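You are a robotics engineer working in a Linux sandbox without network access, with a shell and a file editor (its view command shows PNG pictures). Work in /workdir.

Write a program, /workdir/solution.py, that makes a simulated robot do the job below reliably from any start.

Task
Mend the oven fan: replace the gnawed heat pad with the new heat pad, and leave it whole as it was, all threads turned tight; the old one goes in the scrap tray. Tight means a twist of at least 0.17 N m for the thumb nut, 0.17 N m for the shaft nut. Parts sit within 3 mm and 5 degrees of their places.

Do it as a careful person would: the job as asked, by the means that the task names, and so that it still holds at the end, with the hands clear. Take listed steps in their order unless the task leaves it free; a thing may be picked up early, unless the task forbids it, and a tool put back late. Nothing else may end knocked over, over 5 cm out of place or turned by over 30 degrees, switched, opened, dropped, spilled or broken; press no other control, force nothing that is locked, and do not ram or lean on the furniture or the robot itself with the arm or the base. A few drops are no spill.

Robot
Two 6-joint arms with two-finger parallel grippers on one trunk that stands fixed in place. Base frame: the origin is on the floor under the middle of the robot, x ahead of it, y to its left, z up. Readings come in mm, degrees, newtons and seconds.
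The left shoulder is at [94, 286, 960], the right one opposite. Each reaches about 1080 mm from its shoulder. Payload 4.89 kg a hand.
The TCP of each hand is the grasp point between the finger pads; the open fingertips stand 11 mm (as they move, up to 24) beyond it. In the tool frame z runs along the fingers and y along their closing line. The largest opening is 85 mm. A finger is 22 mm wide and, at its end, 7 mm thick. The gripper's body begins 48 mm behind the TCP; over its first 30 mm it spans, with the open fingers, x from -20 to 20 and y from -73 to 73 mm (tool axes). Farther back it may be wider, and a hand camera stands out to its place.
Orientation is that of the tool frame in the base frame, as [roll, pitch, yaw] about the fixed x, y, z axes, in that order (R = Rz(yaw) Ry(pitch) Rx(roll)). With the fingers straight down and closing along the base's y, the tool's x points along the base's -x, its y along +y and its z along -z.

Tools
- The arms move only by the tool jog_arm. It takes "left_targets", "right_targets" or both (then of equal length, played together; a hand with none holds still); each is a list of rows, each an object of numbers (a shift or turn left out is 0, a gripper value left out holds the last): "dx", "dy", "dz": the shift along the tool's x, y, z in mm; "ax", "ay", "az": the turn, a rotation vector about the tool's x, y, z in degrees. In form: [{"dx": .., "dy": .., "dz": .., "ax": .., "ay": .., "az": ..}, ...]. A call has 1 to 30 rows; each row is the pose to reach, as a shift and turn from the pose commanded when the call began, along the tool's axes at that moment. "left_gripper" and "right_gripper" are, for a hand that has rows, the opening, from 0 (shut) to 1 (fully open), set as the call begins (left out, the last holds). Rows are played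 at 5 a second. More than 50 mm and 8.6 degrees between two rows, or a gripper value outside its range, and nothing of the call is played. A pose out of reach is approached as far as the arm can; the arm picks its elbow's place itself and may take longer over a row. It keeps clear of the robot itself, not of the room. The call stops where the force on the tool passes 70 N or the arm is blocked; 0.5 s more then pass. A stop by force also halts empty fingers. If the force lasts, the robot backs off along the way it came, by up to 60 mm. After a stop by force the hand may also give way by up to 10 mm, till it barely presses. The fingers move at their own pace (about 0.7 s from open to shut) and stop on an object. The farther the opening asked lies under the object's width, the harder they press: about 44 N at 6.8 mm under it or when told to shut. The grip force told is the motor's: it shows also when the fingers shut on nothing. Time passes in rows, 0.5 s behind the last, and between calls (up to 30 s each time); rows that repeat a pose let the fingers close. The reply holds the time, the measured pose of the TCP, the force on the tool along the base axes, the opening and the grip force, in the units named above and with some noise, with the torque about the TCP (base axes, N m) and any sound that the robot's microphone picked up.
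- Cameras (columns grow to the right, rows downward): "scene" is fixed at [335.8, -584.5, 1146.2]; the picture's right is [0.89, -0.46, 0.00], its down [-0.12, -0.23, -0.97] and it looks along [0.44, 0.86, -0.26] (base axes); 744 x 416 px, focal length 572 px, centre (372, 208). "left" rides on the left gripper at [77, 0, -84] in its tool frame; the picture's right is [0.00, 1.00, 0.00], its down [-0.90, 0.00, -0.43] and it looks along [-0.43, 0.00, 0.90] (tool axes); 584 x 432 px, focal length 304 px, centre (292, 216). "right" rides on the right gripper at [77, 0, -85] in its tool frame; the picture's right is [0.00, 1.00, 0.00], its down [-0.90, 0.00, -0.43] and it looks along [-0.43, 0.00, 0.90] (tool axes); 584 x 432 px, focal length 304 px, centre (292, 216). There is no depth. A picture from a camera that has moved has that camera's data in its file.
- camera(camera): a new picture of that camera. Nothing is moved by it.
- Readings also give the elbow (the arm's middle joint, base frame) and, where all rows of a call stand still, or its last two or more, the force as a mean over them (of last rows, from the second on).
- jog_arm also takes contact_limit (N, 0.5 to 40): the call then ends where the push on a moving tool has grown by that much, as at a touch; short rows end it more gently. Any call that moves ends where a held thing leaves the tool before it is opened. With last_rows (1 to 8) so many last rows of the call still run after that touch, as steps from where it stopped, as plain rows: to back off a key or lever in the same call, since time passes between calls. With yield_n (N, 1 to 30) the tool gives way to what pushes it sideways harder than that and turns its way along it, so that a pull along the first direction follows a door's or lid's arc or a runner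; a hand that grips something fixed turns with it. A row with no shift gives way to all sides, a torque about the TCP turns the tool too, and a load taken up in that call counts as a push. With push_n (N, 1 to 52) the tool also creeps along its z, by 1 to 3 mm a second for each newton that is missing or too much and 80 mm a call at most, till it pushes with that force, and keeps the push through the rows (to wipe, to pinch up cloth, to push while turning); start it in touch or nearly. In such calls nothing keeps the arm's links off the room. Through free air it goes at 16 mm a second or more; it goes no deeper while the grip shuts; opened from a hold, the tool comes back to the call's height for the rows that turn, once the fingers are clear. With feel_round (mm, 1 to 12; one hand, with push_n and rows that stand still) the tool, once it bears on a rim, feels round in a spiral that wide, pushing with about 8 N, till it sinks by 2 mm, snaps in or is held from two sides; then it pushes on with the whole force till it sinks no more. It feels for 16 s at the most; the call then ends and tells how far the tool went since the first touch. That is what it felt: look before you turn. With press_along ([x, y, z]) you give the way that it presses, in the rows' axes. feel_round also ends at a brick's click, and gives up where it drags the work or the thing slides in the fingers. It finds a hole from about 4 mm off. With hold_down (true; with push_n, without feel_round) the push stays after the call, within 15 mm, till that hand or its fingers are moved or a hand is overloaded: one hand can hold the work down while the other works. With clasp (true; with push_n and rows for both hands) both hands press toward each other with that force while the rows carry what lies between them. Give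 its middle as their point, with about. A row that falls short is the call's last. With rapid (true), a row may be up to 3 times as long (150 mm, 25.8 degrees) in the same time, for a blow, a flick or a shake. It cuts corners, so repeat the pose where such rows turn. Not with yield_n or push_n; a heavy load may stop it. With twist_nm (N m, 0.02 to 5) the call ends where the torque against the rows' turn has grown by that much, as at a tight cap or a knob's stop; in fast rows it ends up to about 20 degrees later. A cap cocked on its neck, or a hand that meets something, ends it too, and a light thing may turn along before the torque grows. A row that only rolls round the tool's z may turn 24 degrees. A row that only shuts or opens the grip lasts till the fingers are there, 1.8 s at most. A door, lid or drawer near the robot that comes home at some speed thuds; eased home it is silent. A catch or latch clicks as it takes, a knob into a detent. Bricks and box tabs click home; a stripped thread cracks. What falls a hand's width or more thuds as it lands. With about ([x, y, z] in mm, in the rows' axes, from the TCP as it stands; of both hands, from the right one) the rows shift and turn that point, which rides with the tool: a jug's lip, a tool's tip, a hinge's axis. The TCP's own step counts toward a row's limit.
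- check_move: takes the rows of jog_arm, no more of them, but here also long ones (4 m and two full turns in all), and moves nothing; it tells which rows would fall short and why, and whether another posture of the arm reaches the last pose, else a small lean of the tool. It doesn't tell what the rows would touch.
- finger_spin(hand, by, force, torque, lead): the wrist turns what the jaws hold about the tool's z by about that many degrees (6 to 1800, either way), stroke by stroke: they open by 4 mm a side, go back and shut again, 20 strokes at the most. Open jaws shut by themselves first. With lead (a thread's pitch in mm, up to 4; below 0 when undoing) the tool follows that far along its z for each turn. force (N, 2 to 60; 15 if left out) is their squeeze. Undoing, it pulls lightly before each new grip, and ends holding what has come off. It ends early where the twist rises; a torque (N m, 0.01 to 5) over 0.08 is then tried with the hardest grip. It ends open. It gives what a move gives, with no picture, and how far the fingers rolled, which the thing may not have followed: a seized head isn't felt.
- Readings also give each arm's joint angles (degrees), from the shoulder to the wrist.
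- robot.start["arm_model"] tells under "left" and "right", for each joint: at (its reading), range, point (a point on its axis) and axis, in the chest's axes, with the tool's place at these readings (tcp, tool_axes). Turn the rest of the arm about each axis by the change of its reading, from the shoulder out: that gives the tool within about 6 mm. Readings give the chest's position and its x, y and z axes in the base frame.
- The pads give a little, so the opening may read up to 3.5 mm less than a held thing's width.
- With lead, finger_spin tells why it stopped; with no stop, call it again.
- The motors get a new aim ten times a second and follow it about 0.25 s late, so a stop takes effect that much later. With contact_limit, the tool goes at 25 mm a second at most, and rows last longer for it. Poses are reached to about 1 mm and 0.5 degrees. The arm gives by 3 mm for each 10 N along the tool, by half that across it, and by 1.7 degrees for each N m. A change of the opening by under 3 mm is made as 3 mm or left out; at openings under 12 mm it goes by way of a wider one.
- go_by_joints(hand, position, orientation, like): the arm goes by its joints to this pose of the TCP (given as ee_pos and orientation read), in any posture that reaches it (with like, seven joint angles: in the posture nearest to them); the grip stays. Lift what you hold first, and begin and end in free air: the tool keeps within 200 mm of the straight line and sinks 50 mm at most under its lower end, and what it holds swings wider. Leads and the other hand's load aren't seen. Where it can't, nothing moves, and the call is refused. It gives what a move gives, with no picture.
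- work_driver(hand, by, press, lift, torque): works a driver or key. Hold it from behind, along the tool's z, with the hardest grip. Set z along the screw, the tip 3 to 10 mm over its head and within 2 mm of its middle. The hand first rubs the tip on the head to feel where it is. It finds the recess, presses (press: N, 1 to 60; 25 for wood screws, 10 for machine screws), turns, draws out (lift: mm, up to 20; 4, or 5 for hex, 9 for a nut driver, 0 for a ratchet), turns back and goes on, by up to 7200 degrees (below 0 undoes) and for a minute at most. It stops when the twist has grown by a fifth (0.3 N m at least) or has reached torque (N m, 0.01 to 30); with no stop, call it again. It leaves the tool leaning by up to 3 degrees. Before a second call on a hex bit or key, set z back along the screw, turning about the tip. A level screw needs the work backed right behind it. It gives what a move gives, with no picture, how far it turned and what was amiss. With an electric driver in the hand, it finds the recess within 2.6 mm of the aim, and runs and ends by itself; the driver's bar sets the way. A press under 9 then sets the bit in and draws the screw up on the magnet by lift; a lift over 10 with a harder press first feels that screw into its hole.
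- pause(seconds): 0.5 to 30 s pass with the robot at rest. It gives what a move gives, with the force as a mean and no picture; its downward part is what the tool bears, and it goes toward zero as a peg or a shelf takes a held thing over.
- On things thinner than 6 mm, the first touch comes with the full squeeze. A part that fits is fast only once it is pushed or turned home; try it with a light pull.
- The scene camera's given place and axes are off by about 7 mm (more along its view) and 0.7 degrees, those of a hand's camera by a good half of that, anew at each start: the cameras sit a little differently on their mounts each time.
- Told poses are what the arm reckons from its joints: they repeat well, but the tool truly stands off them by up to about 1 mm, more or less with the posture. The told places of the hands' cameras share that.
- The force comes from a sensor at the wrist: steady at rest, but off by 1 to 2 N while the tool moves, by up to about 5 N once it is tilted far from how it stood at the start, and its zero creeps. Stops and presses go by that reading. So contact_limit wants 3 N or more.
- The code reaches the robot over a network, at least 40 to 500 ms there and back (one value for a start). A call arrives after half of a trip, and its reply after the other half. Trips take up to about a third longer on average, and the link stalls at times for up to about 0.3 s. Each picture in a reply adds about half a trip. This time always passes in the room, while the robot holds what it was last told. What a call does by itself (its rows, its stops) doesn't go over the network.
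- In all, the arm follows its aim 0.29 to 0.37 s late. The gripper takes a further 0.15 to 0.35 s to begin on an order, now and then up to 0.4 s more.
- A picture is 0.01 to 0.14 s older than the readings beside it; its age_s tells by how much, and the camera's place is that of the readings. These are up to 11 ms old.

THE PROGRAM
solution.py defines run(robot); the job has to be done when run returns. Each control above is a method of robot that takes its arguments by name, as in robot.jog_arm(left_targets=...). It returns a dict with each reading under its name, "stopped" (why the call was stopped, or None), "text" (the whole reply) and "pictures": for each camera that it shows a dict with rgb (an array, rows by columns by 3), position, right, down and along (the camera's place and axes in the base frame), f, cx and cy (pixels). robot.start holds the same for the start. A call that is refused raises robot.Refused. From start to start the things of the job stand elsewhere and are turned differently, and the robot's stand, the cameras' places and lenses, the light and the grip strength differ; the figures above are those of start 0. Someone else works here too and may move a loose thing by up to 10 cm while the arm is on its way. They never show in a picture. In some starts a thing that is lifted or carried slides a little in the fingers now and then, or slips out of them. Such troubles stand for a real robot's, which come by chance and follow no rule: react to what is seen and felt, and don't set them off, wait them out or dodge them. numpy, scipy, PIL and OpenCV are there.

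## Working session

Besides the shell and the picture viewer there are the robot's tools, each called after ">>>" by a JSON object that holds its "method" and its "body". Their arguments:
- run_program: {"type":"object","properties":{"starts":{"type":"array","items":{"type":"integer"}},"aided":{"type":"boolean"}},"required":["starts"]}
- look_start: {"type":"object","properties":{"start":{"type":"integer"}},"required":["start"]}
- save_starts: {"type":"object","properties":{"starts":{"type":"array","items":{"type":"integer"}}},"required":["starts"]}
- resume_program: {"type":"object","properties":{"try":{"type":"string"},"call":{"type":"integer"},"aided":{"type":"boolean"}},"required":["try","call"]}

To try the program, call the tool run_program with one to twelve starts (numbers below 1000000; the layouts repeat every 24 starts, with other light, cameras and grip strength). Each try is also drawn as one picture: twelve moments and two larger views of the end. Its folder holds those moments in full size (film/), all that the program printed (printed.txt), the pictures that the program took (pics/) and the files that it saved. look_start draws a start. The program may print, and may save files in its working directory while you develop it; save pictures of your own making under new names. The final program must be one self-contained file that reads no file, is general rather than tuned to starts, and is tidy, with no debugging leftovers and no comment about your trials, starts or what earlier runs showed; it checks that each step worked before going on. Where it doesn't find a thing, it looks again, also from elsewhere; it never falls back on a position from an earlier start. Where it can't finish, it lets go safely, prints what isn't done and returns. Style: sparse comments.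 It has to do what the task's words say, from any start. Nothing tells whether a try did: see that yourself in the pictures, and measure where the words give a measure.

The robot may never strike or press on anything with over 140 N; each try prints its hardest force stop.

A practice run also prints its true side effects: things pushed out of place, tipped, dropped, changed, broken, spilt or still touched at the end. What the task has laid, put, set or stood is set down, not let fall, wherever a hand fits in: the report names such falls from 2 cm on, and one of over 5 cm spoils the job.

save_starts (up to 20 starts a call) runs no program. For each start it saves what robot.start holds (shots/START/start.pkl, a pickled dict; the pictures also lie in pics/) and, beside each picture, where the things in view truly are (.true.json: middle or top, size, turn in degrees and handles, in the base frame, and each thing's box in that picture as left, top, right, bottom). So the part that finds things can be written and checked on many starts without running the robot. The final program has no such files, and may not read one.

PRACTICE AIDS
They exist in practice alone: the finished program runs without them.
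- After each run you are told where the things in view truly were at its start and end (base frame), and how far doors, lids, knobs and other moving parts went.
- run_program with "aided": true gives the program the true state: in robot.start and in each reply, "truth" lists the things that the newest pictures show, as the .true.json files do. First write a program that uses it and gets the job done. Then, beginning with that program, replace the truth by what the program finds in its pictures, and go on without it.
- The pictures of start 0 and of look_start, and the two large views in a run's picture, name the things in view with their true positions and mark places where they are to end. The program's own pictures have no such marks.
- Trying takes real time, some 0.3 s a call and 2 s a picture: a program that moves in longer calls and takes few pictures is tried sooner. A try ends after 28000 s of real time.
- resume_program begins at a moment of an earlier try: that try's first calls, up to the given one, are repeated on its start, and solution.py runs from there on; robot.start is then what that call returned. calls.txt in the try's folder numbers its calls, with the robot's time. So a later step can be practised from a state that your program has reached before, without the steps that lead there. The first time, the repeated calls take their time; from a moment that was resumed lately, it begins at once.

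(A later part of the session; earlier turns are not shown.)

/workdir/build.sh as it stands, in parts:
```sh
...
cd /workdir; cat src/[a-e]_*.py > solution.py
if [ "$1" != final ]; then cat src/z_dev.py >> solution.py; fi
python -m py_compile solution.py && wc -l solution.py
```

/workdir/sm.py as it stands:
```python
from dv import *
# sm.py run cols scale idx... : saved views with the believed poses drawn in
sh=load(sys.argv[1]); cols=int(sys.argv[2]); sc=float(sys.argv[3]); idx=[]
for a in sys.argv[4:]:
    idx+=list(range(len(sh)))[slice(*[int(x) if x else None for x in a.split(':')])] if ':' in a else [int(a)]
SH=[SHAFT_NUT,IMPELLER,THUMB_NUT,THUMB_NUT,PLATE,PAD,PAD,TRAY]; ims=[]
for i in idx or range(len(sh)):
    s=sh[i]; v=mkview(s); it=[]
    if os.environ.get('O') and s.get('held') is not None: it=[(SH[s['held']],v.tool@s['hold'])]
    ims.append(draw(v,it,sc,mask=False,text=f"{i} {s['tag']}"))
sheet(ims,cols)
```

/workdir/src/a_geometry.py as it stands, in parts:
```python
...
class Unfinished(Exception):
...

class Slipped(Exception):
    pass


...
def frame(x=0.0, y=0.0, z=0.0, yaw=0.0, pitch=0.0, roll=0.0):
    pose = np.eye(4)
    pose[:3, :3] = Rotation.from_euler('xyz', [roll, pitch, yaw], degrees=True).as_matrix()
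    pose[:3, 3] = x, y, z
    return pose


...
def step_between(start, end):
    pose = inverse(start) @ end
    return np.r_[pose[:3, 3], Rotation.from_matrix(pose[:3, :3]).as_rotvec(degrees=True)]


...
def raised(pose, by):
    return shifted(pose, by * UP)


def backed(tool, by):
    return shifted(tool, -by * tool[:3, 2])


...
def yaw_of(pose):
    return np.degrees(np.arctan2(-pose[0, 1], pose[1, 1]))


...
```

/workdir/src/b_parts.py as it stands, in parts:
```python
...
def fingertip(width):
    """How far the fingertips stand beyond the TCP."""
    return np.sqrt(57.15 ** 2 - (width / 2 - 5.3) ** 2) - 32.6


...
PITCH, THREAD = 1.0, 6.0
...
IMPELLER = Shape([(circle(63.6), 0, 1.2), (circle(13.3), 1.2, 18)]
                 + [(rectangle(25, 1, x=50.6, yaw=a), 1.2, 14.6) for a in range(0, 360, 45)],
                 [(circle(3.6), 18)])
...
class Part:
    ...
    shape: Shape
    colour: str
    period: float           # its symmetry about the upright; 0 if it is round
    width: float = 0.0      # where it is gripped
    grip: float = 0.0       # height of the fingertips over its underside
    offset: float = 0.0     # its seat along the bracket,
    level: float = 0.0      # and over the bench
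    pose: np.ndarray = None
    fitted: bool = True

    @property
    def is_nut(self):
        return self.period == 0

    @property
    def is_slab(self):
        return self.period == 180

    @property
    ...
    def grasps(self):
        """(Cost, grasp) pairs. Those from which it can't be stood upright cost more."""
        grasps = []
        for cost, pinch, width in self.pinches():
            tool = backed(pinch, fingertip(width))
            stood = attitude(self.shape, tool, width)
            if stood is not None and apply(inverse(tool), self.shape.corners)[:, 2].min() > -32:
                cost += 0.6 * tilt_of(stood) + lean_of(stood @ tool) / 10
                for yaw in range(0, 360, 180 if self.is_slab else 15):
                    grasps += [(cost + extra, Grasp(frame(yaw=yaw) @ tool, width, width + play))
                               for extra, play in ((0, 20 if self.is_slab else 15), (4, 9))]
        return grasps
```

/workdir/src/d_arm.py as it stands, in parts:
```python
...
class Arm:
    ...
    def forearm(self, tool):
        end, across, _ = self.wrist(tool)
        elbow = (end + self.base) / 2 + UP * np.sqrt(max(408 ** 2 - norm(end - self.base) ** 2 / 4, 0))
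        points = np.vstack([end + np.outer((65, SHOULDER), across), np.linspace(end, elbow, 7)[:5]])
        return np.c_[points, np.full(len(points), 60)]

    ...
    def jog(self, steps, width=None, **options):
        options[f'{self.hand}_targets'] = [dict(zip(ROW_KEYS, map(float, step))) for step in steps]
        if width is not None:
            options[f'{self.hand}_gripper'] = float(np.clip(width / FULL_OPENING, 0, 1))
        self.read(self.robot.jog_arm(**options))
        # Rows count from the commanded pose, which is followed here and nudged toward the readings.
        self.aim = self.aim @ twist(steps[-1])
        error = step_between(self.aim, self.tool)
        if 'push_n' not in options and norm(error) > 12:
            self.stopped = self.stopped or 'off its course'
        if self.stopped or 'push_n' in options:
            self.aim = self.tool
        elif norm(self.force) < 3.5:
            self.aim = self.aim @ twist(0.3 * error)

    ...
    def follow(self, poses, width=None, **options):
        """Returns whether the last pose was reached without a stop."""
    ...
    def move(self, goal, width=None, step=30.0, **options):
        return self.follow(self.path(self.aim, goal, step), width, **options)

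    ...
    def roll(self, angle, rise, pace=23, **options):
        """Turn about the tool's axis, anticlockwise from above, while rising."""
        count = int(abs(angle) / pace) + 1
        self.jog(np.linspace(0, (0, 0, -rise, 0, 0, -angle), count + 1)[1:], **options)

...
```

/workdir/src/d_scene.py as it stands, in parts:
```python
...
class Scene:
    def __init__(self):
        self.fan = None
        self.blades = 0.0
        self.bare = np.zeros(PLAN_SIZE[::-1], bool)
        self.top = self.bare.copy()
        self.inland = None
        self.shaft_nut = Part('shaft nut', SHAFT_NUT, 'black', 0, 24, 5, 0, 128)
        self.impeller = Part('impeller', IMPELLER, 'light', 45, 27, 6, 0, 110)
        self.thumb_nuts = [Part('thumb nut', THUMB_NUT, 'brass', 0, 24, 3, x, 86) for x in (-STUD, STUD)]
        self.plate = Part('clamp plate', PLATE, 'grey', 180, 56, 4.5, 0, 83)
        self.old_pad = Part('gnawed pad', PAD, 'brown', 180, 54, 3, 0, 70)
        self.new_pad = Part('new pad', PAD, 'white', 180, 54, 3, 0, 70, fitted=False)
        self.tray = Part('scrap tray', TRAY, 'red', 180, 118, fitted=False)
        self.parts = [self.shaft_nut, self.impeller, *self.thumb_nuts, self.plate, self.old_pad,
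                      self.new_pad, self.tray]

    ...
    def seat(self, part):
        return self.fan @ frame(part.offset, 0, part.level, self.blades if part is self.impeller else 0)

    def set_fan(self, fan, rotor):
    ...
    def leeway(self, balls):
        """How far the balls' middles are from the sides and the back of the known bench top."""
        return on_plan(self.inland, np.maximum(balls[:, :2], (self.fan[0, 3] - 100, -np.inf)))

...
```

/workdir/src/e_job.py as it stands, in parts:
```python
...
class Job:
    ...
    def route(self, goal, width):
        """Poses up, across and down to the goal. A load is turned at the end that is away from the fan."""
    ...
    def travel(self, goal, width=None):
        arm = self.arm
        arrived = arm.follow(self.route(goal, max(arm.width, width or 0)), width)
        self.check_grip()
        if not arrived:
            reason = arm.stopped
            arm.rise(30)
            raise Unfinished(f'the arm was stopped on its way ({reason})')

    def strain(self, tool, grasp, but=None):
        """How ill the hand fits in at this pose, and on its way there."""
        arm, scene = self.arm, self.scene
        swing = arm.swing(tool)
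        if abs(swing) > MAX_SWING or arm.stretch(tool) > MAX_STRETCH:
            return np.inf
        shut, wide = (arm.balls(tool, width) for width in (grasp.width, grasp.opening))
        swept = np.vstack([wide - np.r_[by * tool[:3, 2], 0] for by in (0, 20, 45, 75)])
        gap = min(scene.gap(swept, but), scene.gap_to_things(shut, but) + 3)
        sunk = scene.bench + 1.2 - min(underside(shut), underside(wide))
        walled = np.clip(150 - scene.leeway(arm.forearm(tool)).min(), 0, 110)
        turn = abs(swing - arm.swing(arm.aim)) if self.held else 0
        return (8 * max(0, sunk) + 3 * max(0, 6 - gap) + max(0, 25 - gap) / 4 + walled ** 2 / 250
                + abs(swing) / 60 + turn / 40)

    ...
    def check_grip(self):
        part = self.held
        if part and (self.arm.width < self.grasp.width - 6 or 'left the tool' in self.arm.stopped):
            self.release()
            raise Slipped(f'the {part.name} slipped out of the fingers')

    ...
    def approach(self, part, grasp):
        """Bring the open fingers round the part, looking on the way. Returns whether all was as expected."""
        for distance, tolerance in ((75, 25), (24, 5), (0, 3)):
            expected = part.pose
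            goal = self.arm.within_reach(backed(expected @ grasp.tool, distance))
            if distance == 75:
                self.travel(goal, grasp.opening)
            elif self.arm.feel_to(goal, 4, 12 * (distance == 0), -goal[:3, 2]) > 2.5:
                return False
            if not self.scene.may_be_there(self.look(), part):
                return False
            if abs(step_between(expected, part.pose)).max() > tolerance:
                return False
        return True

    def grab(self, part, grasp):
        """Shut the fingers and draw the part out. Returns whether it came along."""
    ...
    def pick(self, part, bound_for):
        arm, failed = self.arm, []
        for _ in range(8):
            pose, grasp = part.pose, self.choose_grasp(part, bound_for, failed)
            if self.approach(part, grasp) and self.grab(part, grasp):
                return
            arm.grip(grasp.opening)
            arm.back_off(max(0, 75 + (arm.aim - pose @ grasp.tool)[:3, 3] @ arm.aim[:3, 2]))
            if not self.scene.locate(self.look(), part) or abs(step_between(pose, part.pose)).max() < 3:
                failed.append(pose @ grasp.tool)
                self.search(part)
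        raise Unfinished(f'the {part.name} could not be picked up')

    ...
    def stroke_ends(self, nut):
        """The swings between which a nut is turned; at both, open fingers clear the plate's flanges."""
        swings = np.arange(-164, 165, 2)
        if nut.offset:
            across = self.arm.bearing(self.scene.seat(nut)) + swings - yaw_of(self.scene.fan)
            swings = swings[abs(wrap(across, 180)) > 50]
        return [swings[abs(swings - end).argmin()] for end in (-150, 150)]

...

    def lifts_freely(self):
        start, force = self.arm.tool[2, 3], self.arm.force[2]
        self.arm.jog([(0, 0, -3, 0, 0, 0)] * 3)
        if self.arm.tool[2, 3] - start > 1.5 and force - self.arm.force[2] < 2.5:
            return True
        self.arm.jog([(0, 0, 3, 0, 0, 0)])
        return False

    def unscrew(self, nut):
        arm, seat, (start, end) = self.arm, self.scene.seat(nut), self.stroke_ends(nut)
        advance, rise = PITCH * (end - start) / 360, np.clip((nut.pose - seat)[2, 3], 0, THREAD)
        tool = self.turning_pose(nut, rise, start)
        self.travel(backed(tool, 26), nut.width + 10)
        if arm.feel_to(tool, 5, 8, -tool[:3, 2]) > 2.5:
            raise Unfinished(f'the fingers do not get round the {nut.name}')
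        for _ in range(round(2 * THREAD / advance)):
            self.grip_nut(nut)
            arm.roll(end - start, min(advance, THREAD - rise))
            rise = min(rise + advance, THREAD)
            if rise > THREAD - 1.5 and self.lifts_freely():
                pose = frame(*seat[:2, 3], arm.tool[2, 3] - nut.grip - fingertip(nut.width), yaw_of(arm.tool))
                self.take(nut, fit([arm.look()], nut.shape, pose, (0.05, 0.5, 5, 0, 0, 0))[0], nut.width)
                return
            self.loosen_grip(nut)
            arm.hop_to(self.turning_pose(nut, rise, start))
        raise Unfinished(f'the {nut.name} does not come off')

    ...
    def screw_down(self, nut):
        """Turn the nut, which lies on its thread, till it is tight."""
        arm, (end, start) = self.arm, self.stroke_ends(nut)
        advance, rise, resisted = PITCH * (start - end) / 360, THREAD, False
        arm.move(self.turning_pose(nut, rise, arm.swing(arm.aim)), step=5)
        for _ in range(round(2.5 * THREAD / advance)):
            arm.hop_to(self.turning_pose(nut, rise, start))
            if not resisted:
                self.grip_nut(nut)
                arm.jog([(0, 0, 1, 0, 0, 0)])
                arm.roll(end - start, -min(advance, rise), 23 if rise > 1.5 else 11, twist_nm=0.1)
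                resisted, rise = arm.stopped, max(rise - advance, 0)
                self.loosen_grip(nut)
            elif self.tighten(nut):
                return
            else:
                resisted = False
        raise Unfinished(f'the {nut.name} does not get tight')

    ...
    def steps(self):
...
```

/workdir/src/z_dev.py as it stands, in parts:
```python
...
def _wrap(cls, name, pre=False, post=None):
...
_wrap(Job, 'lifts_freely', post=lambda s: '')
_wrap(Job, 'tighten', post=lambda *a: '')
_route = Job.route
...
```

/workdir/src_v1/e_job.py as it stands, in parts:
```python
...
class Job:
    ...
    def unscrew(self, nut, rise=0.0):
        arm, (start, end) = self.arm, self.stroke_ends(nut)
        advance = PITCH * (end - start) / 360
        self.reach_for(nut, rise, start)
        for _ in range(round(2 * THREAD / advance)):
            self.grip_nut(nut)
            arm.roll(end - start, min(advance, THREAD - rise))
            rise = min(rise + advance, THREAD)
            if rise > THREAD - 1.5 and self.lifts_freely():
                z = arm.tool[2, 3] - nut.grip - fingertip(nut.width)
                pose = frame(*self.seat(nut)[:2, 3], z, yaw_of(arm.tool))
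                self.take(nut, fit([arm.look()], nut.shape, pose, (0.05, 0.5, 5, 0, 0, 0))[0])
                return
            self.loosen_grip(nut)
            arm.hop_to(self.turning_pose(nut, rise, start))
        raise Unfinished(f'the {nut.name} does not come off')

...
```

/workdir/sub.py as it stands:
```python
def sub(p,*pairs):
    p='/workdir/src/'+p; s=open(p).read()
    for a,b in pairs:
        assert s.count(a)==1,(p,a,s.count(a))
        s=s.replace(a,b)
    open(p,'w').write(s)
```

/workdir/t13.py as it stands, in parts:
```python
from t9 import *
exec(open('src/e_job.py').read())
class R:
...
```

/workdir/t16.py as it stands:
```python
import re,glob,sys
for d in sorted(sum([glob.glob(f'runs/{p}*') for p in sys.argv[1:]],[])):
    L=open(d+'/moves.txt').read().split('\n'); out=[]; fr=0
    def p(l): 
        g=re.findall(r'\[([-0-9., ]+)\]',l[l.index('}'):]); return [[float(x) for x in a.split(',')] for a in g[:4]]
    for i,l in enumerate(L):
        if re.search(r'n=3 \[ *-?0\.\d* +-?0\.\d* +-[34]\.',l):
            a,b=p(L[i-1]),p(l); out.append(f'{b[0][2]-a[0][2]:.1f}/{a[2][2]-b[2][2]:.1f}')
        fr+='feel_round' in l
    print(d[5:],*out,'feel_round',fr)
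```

View /workdir/m.png

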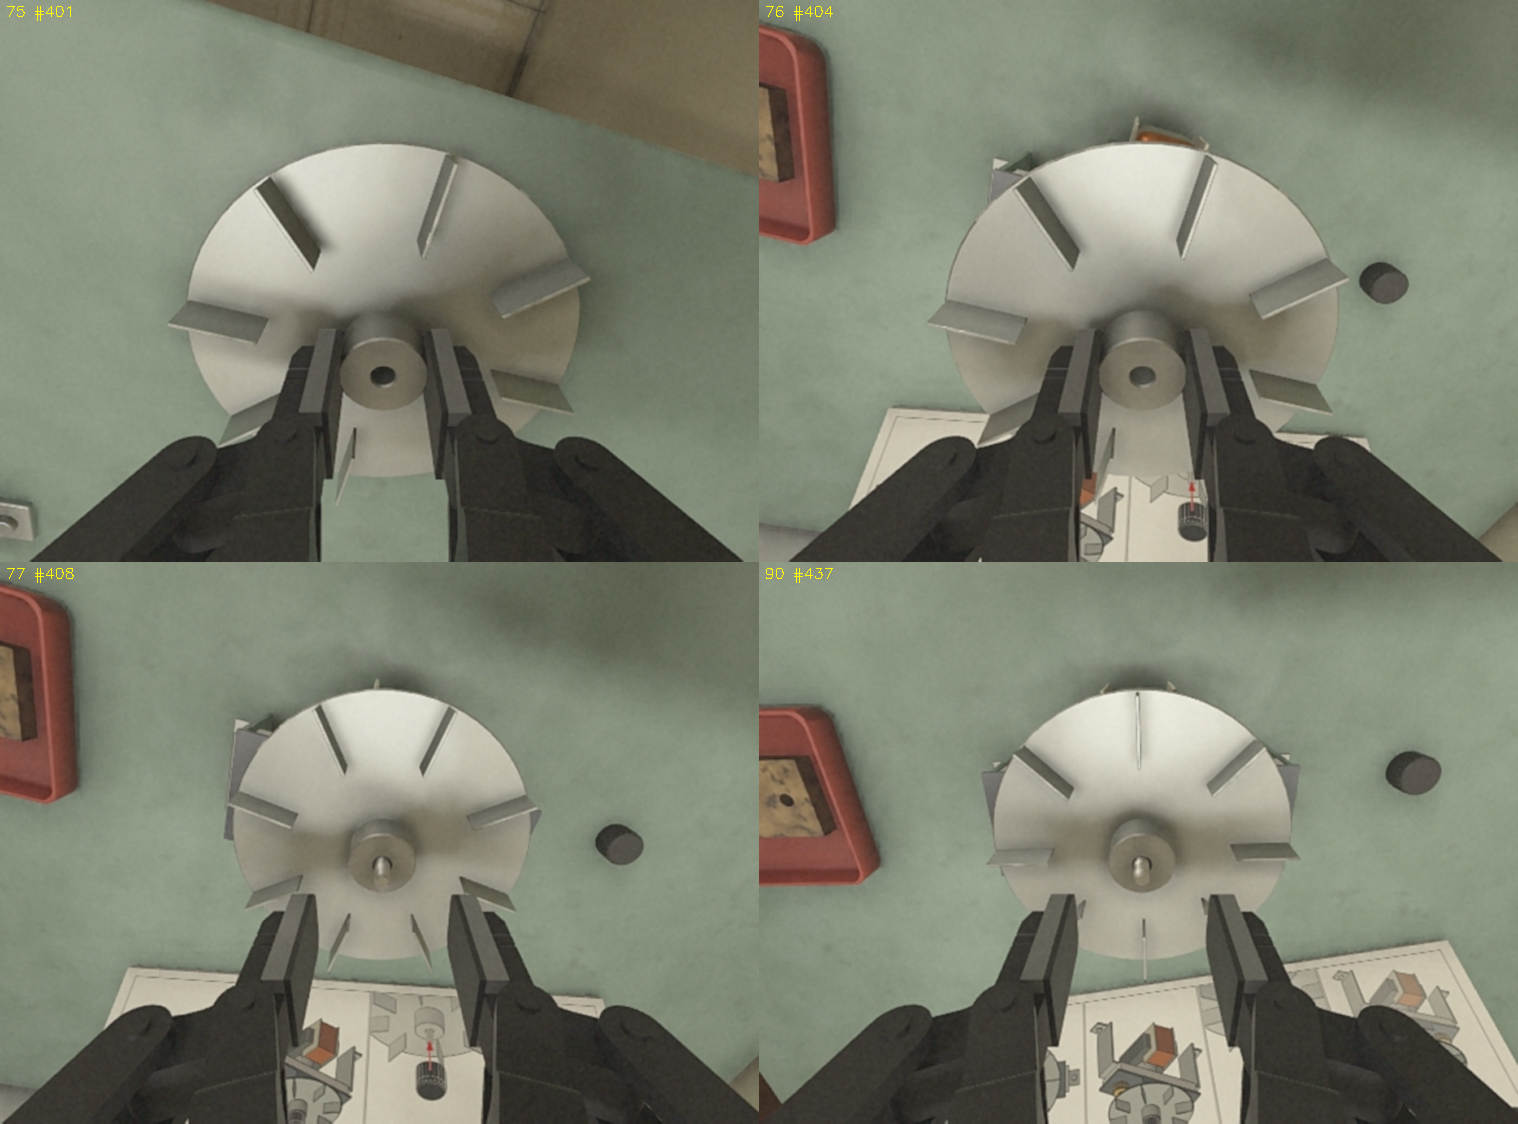

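```bash
cd /workdir && python - <<'E'
from sub import sub
sub('b_parts.py',
("for yaw in range(0, 360, 180 if self.is_slab else 15):","for yaw in np.arange(0, 360, self.period or 15) + 22.5 * (self.shape is IMPELLER):"),
("""    fitted: bool = True
""","""    fitted: bool = True
    felt: tuple = (0, 0)    # how far its pin is felt to stand from where it is seen
"""))
sub('a_geometry.py',
("""class Slipped(Exception):""","""class Blocked(Unfinished):
    pass


class Slipped(Exception):"""))
sub('d_scene.py',
("Part('impeller', IMPELLER, 'light', 45, 27, 6, 0, 110)","Part('impeller', IMPELLER, 'light', 45, 26, 6, 0, 110)"),
("""        return self.fan @ frame(part.offset, 0, part.level, self.blades if part is self.impeller else 0)
""","""        yaw = self.blades if part is self.impeller else 0
        return frame(*part.felt) @ self.fan @ frame(part.offset, 0, part.level, yaw)
"""))
sub('d_arm.py',
("# Rows count from the commanded pose, which is followed here and nudged toward the readings.","# Rows count from the commanded pose. It is followed here, and corrected by the readings after free moves."),
("        elif norm(self.force) < 3.5:\n","        elif norm(self.force) < 3.5 and norm(steps[-1][:3]) > 15:\n"))
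sub('e_job.py',
("""        arrived = arm.follow(self.route(goal, max(arm.width, width or 0)), width)
        self.check_grip()
        if not arrived:
            reason = arm.stopped
            arm.rise(30)
            raise Unfinished(f'the arm was stopped on its way ({reason})')
""","""        route = [arm.aim] + self.route(goal, max(arm.width, width or 0))
        arrived = arm.follow(route[1:], width)
        self.check_grip()
        if not arrived:
            reason, reached = arm.stopped, np.argmin([norm(step_between(arm.tool, pose)) for pose in route])
            arm.follow(route[:reached + 1][::-1][:6])
            raise Blocked(f'the arm was stopped on its way ({reason})')
"""),
("""        walled = np.clip(150 - scene.leeway(arm.forearm(tool)).min(), 0, 110)
""","""        walled = np.interp(scene.leeway(arm.forearm(tool)).min(), (45, 70, 150), (110, 20, 0))
"""),
("+ max(0, 25 - gap) / 4 + walled ** 2 / 250\n                + abs(swing) / 60 + turn / 40)","+ max(0, 25 - gap) / 4\n                + walled + abs(swing) / 60 + turn / 40)"),
("((75, 25), (24, 5), (0, 3))","((75, 25), (24, 5), (0, 5))"),
("""            if self.approach(part, grasp) and self.grab(part, grasp):
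                return
""","""            try:
                if self.approach(part, grasp) and self.grab(part, grasp):
                    return
            except Blocked:
                failed.append(pose @ grasp.tool)
                continue
"""),
("""    def lifts_freely(self):
        start, force = self.arm.tool[2, 3], self.arm.force[2]
        self.arm.jog([(0, 0, -3, 0, 0, 0)] * 3)
        if self.arm.tool[2, 3] - start > 1.5 and force - self.arm.force[2] < 2.5:
            return True
        self.arm.jog([(0, 0, 3, 0, 0, 0)])
        return False
""","""    def turn_nut(self, nut, *stroke, **options):
        \"\"\"One stroke. The pin pulls the hand toward its true place, which is noted.\"\"\"
        self.arm.roll(*stroke, **options)
        nut.felt = np.clip(nut.felt + 0.6 * (self.arm.tool - self.arm.aim)[:2, 3], -3, 3)

    def lifts_freely(self):
        arm, start, low = self.arm, self.arm.aim, self.arm.tool[2, 3]
        arm.follow([raised(start, 3)] * 3)
        if arm.tool[2, 3] > low + 0.7 and arm.rise(6, 2, contact_limit=10):
            return True
        arm.move(start)
        return False
"""),
("arm.roll(end - start, min(advance, THREAD - rise))","self.turn_nut(nut, end - start, min(advance, THREAD - rise))"),
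("arm.roll(end - start, -min(advance, rise), 23 if rise > 1.5 else 11, twist_nm=0.1)","self.turn_nut(nut, end - start, -min(advance, rise), 23 if rise > 1.5 else 11, twist_nm=0.1)"),
("""        arm, seat, (start, end) = self.arm, self.scene.seat(nut), self.stroke_ends(nut)
        advance, rise = PITCH * (end - start) / 360, np.clip((nut.pose - seat)[2, 3], 0, THREAD)
""","""        arm, (start, end) = self.arm, self.stroke_ends(nut)
        advance, rise = PITCH * (end - start) / 360, np.clip((nut.pose - self.scene.seat(nut))[2, 3], 0, THREAD)
"""),
("""                pose = frame(*seat[:2, 3], arm.tool[2, 3] - nut.grip - fingertip(nut.width), yaw_of(arm.tool))
""","""                pose = frame(*backed(arm.tool, -nut.grip - fingertip(nut.width))[:3, 3], yaw_of(arm.tool))
"""),
)
sub('z_dev.py',("_wrap(Job, 'tighten', post=lambda *a: '')","_wrap(Job, 'tighten', post=lambda s, n: f'felt {n.felt}')"))
E
./build.sh
```

```text
1713 solution.py
```

>>> {"method": "run_program", "body": {"starts": [51,55,57,58], "aided": true}}

```text
start 51: the program ran to its end; ended at 150 s after 66 calls; force stops 0; side effects: fan cap is still touched; picture: runs/023_start51/film.png
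truly, at the start (base frame, mm): new heat pad middle [769.0, -121.0, 746.0], turned 39.0 degrees; clamp plate middle [894.0, -121.0, 831.0], turned -135.0 degrees; fan impeller middle [894.0, -121.0, 859.0], turned -135.0 degrees; thumb nut middle [858.0, -158.0, 833.0], turned -135.0 degrees; shaft nut middle [894.0, -121.0, 877.0], turned -135.0 degrees; gnawed heat pad middle [894.0, -121.0, 816.0], turned -135.0 degrees; scrap tray top [827.0, -271.0, 744.0], turned -163.0 degrees
truly, at the end (base frame, mm): new heat pad middle [769.0, -121.0, 746.0], turned 39.0 degrees; clamp plate middle [894.0, -121.0, 831.0], turned -135.0 degrees; fan impeller middle [894.0, -121.0, 859.0], turned -135.0 degrees; thumb nut middle [858.0, -158.0, 833.0], turned -135.0 degrees; shaft nut middle [894.0, -121.0, 892.0], turned 87.0 degrees; gnawed heat pad middle [894.0, -121.0, 816.0], turned -135.0 degrees; scrap tray top [827.0, -271.0, 744.0], turned -163.0 degrees; scrap tray middle [827.0, -271.0, 752.0], turned -163.0 degrees; oven fan leaflet middle [1188.0, -266.0, 873.0], turned -133.0 degrees
Stopped: there is no room to put the shaft nut down. Not done: take off the shaft nut; take off the impeller; measure the studs; take off the thumb nut; take off the thumb nut; take off the clamp plate; put the gnawed pad in the tray; fit the new pad; fit the clamp plate; fit the thumb nut; fit the thumb nut; fit the impeller; fit the shaft nut.
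The hand could not be cleared: there is no room to put the shaft nut down.

start 55: the program ran to its end; ended at 1980 s after 812 calls; force stops 0; side effects: none; picture: runs/023_start55/film.png
truly, at the start (base frame, mm): new heat pad middle [768.0, 264.0, 746.0], turned -77.0 degrees; clamp plate middle [868.0, 347.0, 831.0], turned -90.0 degrees; fan impeller middle [868.0, 347.0, 859.0], turned -90.0 degrees; thumb nut middle [868.0, 399.0, 833.0], turned -90.0 degrees; thumb nut middle [868.0, 295.0, 833.0], turned -90.0 degrees; shaft nut middle [868.0, 347.0, 877.0], turned -90.0 degrees; gnawed heat pad middle [868.0, 347.0, 816.0], turned -90.0 degrees; scrap tray top [955.0, 92.0, 744.0], turned -96.0 degrees
truly, at the end (base frame, mm): new heat pad middle [868.0, 346.0, 816.0], turned -90.0 degrees; clamp plate middle [868.0, 347.0, 831.0], turned -90.0 degrees; fan impeller middle [868.0, 347.0, 859.0], turned -90.0 degrees; thumb nut middle [868.0, 295.0, 833.0], turned -137.0 degrees; shaft nut middle [868.0, 347.0, 877.0], turned 14.0 degrees; gnawed heat pad middle [956.0, 100.0, 750.0], turned -96.0 degrees
The heat pad is replaced and the fan is whole again.

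start 57: the program ran to its end; ended at 1369 s after 596 calls; force stops 0; side effects: none; picture: runs/023_start57/film.png
truly, at the start (base frame, mm): new heat pad middle [800.0, 72.0, 746.0], turned 68.0 degrees; clamp plate middle [918.0, 347.0, 831.0], turned -90.0 degrees; fan impeller middle [918.0, 347.0, 859.0], turned -90.0 degrees; thumb nut middle [918.0, 399.0, 833.0], turned -90.0 degrees; shaft nut middle [918.0, 347.0, 877.0], turned -90.0 degrees; gnawed heat pad middle [918.0, 347.0, 816.0], turned -90.0 degrees; scrap tray top [930.0, 76.0, 744.0], turned -93.0 degrees
truly, at the end (base frame, mm): new heat pad middle [918.0, 347.0, 816.0], turned 90.0 degrees; clamp plate middle [919.0, 347.0, 831.0], turned -90.0 degrees; fan impeller middle [918.0, 346.0, 859.0], turned -90.0 degrees; shaft nut middle [918.0, 347.0, 877.0], turned 146.0 degrees; gnawed heat pad middle [930.0, 83.0, 750.0], turned -93.0 degrees; scrap tray top [930.0, 76.0, 744.0], turned -93.0 degrees; scrap tray middle [930.0, 76.0, 752.0], turned -93.0 degrees
The heat pad is replaced and the fan is whole again.

start 58: the program ran to its end; ended at 1153 s after 473 calls; force stops 0; side effects: none; picture: runs/023_start58/film.png
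truly, at the start (base frame, mm): new heat pad middle [930.0, 418.0, 746.0], turned -80.0 degrees; clamp plate middle [868.0, 297.0, 831.0], turned -90.0 degrees; fan impeller middle [868.0, 297.0, 859.0], turned -90.0 degrees; thumb nut middle [868.0, 349.0, 833.0], turned -90.0 degrees; thumb nut middle [868.0, 245.0, 833.0], turned -90.0 degrees; shaft nut middle [868.0, 297.0, 877.0], turned -90.0 degrees; gnawed heat pad middle [868.0, 297.0, 816.0], turned -90.0 degrees; scrap tray top [814.0, 84.0, 744.0], turned -152.0 degrees
truly, at the end (base frame, mm): new heat pad middle [869.0, 296.0, 816.0], turned -90.0 degrees; clamp plate middle [868.0, 297.0, 831.0], turned -90.0 degrees; fan impeller middle [868.0, 297.0, 859.0], turned -90.0 degrees; thumb nut middle [868.0, 245.0, 833.0], turned 162.0 degrees; shaft nut middle [868.0, 297.0, 877.0], turned -3.0 degrees; gnawed heat pad middle [813.0, 86.0, 750.0], turned -152.0 degrees; scrap tray top [814.0, 84.0, 744.0], turned -152.0 degrees; scrap tray middle [814.0, 84.0, 752.0], turned -152.0 degrees
The heat pad is replaced and the fan is whole again.
```

```bash
cd /workdir && cat > lg.sh <<'E'
#!/bin/bash
# lg.sh RUN : condensed log
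grep -vE "lifts_freely|release$|set_down <|  park |torque grew|unscrew [a-z +-52]*$|screw_down [a-z +-52]*$|tighten [a-z +-52]*$| pick [a-z +-52]* (None|<.*>)$|slip_over [a-z +-52]*$" /workdir/runs/$1/log.txt | sed -E 's/ z\[[0-9., ]*\]//g; s/\.0([], >])/\1/g; s/  +/ /g' | cut -c1-${2:-170}
E
chmod +x lg.sh; ./lg.sh 023_start55 | awk '!/locate.*True.* t0> (1\.|0\.[89])/ && !/check_hold -> False/ && !/ take /'; python t16.py 023
```

```text
 0 #0 survey
 35.1 #21 calibrate (view1 view2 view3 view4 view5 view6 view7 view8) <870.9 346.3 854.4 y0.4 t0> -> None fan <869.2 345.4 740.4 y89.9 t0> blades -89.89 mount [ 1.4 -3.47
 47.3 #27 identify (view10 view11 view12) scrap tray <869.2 345.4 740.4 y89.9 t0> -> True <954.8 89.2 740.4 y84.3 t0> 0.85 T[955, 92, 752] y-96 t0
 47.3 #27 identify (view10 view11 view12) new pad <869.2 345.4 740.4 y89.9 t0> -> True <768.6 262.7 740.4 y103 t0> 1.17 alt 0.71/t0 T[768, 264, 746] y-77 t0
 47.3 #27 remove shaft nut
 160.3 #66 choose_spot shaft nut -> <823.6 511.1 739.9 y154.4 t0> 
 160.3 #66 carry 160 high 12 rows, swing 150 138
 177.3 #73 remove impeller
 177.3 #73 choose_grasp impeller None () -> <-0 0 30 y22.5 t180> w26/41 
 196.2 #82 choose_spot impeller -> <944.2 525.4 740.4 y-0.1 t0> 
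 196.2 #82 carry 160 high 13 rows, swing 18 7
 210.2 #89 measure_studs
 223.8 #95 measure_studs -> None fan <869.2 345.4 740.4 y89.9 t0> blades -89.95
 223.8 #95 remove thumb nut+52
 333.8 #135 choose_spot thumb nut+52 -> <778.6 443 740.4 y8 t0> 
 333.8 #135 carry 111 high 29 rows, swing 150 -5
 342.5 #136 >> stopped in row 20 (left hand): the held thing left the tool; the commanded pose is now the measured one [779, 443.2, 806.7] [-0.3, -0.3, -0.3] [0.03, -0.06
 344.2 #137 set_down RAISED Slipped('the thumb nut slipped out of the fingers')
 344.2 #137 search thumb nut+52
 361.7 #144 identify (view26 view27 view28) thumb nut+52 <779 443.3 778.1 y73.2 t0> -> True <780.1 442.6 740.4 y73.2 t0> 1.16 alt 0.78/t38 T[779, 444, 747] y66 t0 T[868, 
 379.6 #152 identify (view29 view30 view31 view32) thumb nut+52 <780.1 442.6 740.4 y73.2 t0> -> True <780.1 442.8 739.7 y73.2 t1> 1.05 alt 0.68/t41 T[779, 444, 747] y66 t
 379.6 #152 choose_grasp thumb nut+52 None () -> <0 0 27.2 y-60 t180> w24/39 
 389.8 #154 locate view33 thumb nut+52 -> True <779.9 443 739.7 y73.2 t1> 1.09 T[779, 444, 747] y66 t0 T[868, 295, 833] y-90 t0
 393.6 #156 locate view34 thumb nut+52 -> True <779.8 443.1 739.7 y73.2 t1> 1.09 T[779, 444, 747] y66 t0 T[868, 295, 833] y-90 t0
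 397 #158 locate view35 thumb nut+52 -> True <779.7 442.9 739.7 y73.2 t1> 1.07 T[779, 444, 747] y66 t0 T[868, 295, 833] y-90 t0
 401.3 #161 choose_spot thumb nut+52 -> <823.6 593 740.4 y73.2 t0> 
 401.3 #161 carry 38 high 9 rows, swing 1 -10
 415.8 #168 remove thumb nut-52
 520.4 #207 choose_spot thumb nut-52 -> <959.4 293.9 740.4 y150.5 t0> 
 520.4 #207 carry 112 high 9 rows, swing 150 150
 533.4 #214 remove clamp plate
 533.4 #214 choose_grasp clamp plate None () -> <0 0 24.3 y-0 t180> w56/76 
 554.3 #223 choose_spot clamp plate -> <734.2 450.4 740.4 y90 t0> 
 554.3 #223 carry 156 high 12 rows, swing 86 76
 566.6 #230 scrap gnawed pad
 566.6 #230 choose_grasp gnawed pad None () -> <0 0 23.3 y-0 t180> w54/74 
 588 #239 lay_in_tray gnawed pad
 588 #239 carry 156 high 14 rows, swing 86 97
 592 #241 carry 104 high 7 rows, swing 97 96
 603.5 #249 refit new pad
 603.5 #249 choose_grasp new pad None () -> <0 0 23.3 y180 t180> w54/74 
 627.6 #258 carry 157 high 11 rows, swing -75 -94
 640.1 #264 seat_error new pad -> (0.12 0.77 0.10) T[868, 346, 816] y-90 t0
 640.1 #264 refit clamp plate
 640.1 #264 choose_grasp clamp plate <869.2 345.4 823.4 y89.9 t0> () -> <0 0 24.3 y-0 t180> w56/76 
 662.6 #274 carry 156 high 12 rows, swing 76 86
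 674.8 #280 seat_error clamp plate -> (0.42 0.51 0.21) T[868, 347, 831] y-90 t0
 674.8 #280 refit thumb nut-52
 674.8 #280 choose_grasp thumb nut-52 None () -> <-0 -0 27.2 y-0 t180> w24/39 
 692.4 #289 carry 112 high 9 rows, swing 150 134
 817.5 #338 tighten thumb nut-52 -> True felt [-0.21 1.1 ]
 819 #340 seat_error thumb nut-52 -> (0.41 3.13 0.00) T[822, 594, 747] y67 t0 T[868, 295, 833] y129 t0
 819 #340 search thumb nut-52
 839.8 #347 identify (view74 view75 view76) thumb nut-52 <869 293.4 832.6 y134.7 t0> -> True <869.2 293.6 825.7 y134.7 t0.9> 1.07 alt 0.92/t0 T[822, 594, 747] y67 t0 T[86
 859 #355 identify (view77 view78 view79 view80) thumb nut-52 <869.2 293.6 825.7 y134.7 t0.9> -> True <869.2 293.4 825.6 y134.7 t1> 1.06 alt 0.70/t179 T[868, 295, 833] y1
 964.8 #394 carry 111 high 6 rows, swing 150 134
 1097.9 #450 tighten thumb nut-52 -> True felt [-0.88 0.81]
 1099.5 #452 seat_error thumb nut-52 -> (0.52 2.46 0.00) T[822, 594, 747] y67 t0 T[868, 295, 833] y0 t0
 1099.5 #452 search thumb nut-52
 1119.2 #459 identify (view84 view85 view86) thumb nut-52 <868.5 294.4 830.4 y134.9 t0> -> True <869.2 293.6 825.7 y134.9 t0.6> 1.04 alt 0.92/t0 T[822, 594, 747] y67 t0 T
 1138.4 #467 identify (view87 view88 view89 view90) thumb nut-52 <869.2 293.6 825.7 y134.9 t0.6> -> True <869.3 293.5 825.6 y134.9 t0.8> 1.04 alt 0.70/t45 T[868, 295, 833
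 1247 #506 carry 111 high 6 rows, swing 150 134
 1366.3 #555 tighten thumb nut-52 -> True felt [-1.01 0.59]
 1367.8 #557 seat_error thumb nut-52 -> (0.44 2.06 0.00) T[822, 594, 747] y67 t0 T[868, 295, 833] y-137 t0
 1367.8 #557 refit thumb nut+52
 1367.8 #557 choose_grasp thumb nut+52 None () -> <0 0 27.2 y-45 t180> w24/39 
 1385.2 #566 carry 113 high 11 rows, swing 6 7
 1521.4 #621 tighten thumb nut+52 -> True felt [-0.59 1.1 ]
 1522.9 #623 seat_error thumb nut+52 -> (0.14 2.35 0.00) T[868, 399, 833] y59 t0 T[868, 295, 833] y-137 t0
 1522.9 #623 refit impeller
 1522.9 #623 choose_grasp impeller <869.2 345.4 850.4 y-0 t0> () -> <0 0 30 y22.5 t180> w26/41 
 1540 #632 carry 160 high 15 rows, swing 7 18
 1552 #638 seat_error impeller -> (0.18 0.08 0.24) T[868, 347, 859] y-90 t0
 1552 #638 refit shaft nut
 1552 #638 choose_grasp shaft nut None () -> <0 0 29.2 y180 t180> w24/39 
 1567.4 #647 carry 152 high 13 rows, swing -42 -34
 1691.2 #696 tighten shaft nut -> True felt [-2.41 -0.34]
 1692.7 #698 seat_error shaft nut -> (2.85 0.75 0.00) T[868, 347, 877] y138 t0
 1692.7 #698 search shaft nut
 1713.1 #705 identify (view112 view113 view114) shaft nut <869.2 345.4 874.9 y149.7 t0> -> True <869.3 345.3 868 y149.7 t0.7> 1.09 T[868, 347, 877] y138 t0
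 1731.8 #713 identify (view115 view116 view117 view118) shaft nut <869.3 345.3 868 y149.7 t0.7> -> True <869.3 345.3 868 y149.7 t0.5> 1.07 T[868, 347, 877] y138 t0
 1837.4 #752 carry 160 high 4 rows, swing 150 146
 1970.2 #807 tighten shaft nut -> True felt [-0.77 0.92]
 1971.7 #809 seat_error shaft nut -> (0.39 1.88 0.00) T[868, 347, 877] y14 t0
 1971.7 #809 withdraw
 1980.3 #812 cpu 110
023_start51 0.0/8.2 0.0/8.2 2.5/1.0 feel_round 0
023_start55 0.0/8.1 0.0/8.3 2.7/0.8 0.0/5.3 0.0/8.1 2.9/0.8 0.0/5.4 0.0/5.9 3.2/0.6 0.1/8.2 0.0/8.3 2.1/0.6 0.1/7.7 0.1/8.1 2.7/0.7 0.0/8.7 0.0/8.2 3.0/0.5 feel_round 0
023_start57 0.0/7.6 0.0/7.8 2.9/1.0 0.0/8.1 0.0/8.1 2.8/1.1 0.0/8.0 0.0/7.9 3.4/0.3 0.0/7.7 0.1/7.4 3.0/0.9 feel_round 2
023_start58 0.0/8.1 0.0/8.1 2.8/0.4 0.0/8.0 0.0/7.9 2.9/0.3 0.0/7.8 0.0/8.4 2.8/0.8 feel_round 0
```

```bash
cd /workdir && python - <<'E'
import cv2,numpy as np
ims=[cv2.imread(f'runs/{r}/free.png')[::-1,::-1].transpose(1,0,2)[:, ::1] for r in ('023_start51','022_start51','023_start55','023_start57')]
ims=[cv2.imread(f'runs/{r}/free.png').transpose(1,0,2)[::-1,::-1] for r in ('023_start51','022_start51','023_start55','023_start57')]
cv2.imwrite('m.png',np.vstack([np.hstack(ims[:2]),np.hstack(ims[2:])]))
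E
python sm.py 023_start51 3 0.9 1 9 10 11 12 5; mv m.png m2.png; python - <<'E'
import cv2,numpy as np
ims=[cv2.copyMakeBorder(cv2.imread(f'/workdir/runs/{r}/free.png').transpose(1,0,2)[::-1,::-1].copy(),2,2,2,2,0,value=(0,0,255)) for r in ('023_start51','022_start51','023_start55','023_start57')]
cv2.imwrite('/workdir/m.png',np.vstack([np.hstack(ims[:2]),np.hstack(ims[2:])]))
E
```

```text
(no output)
```

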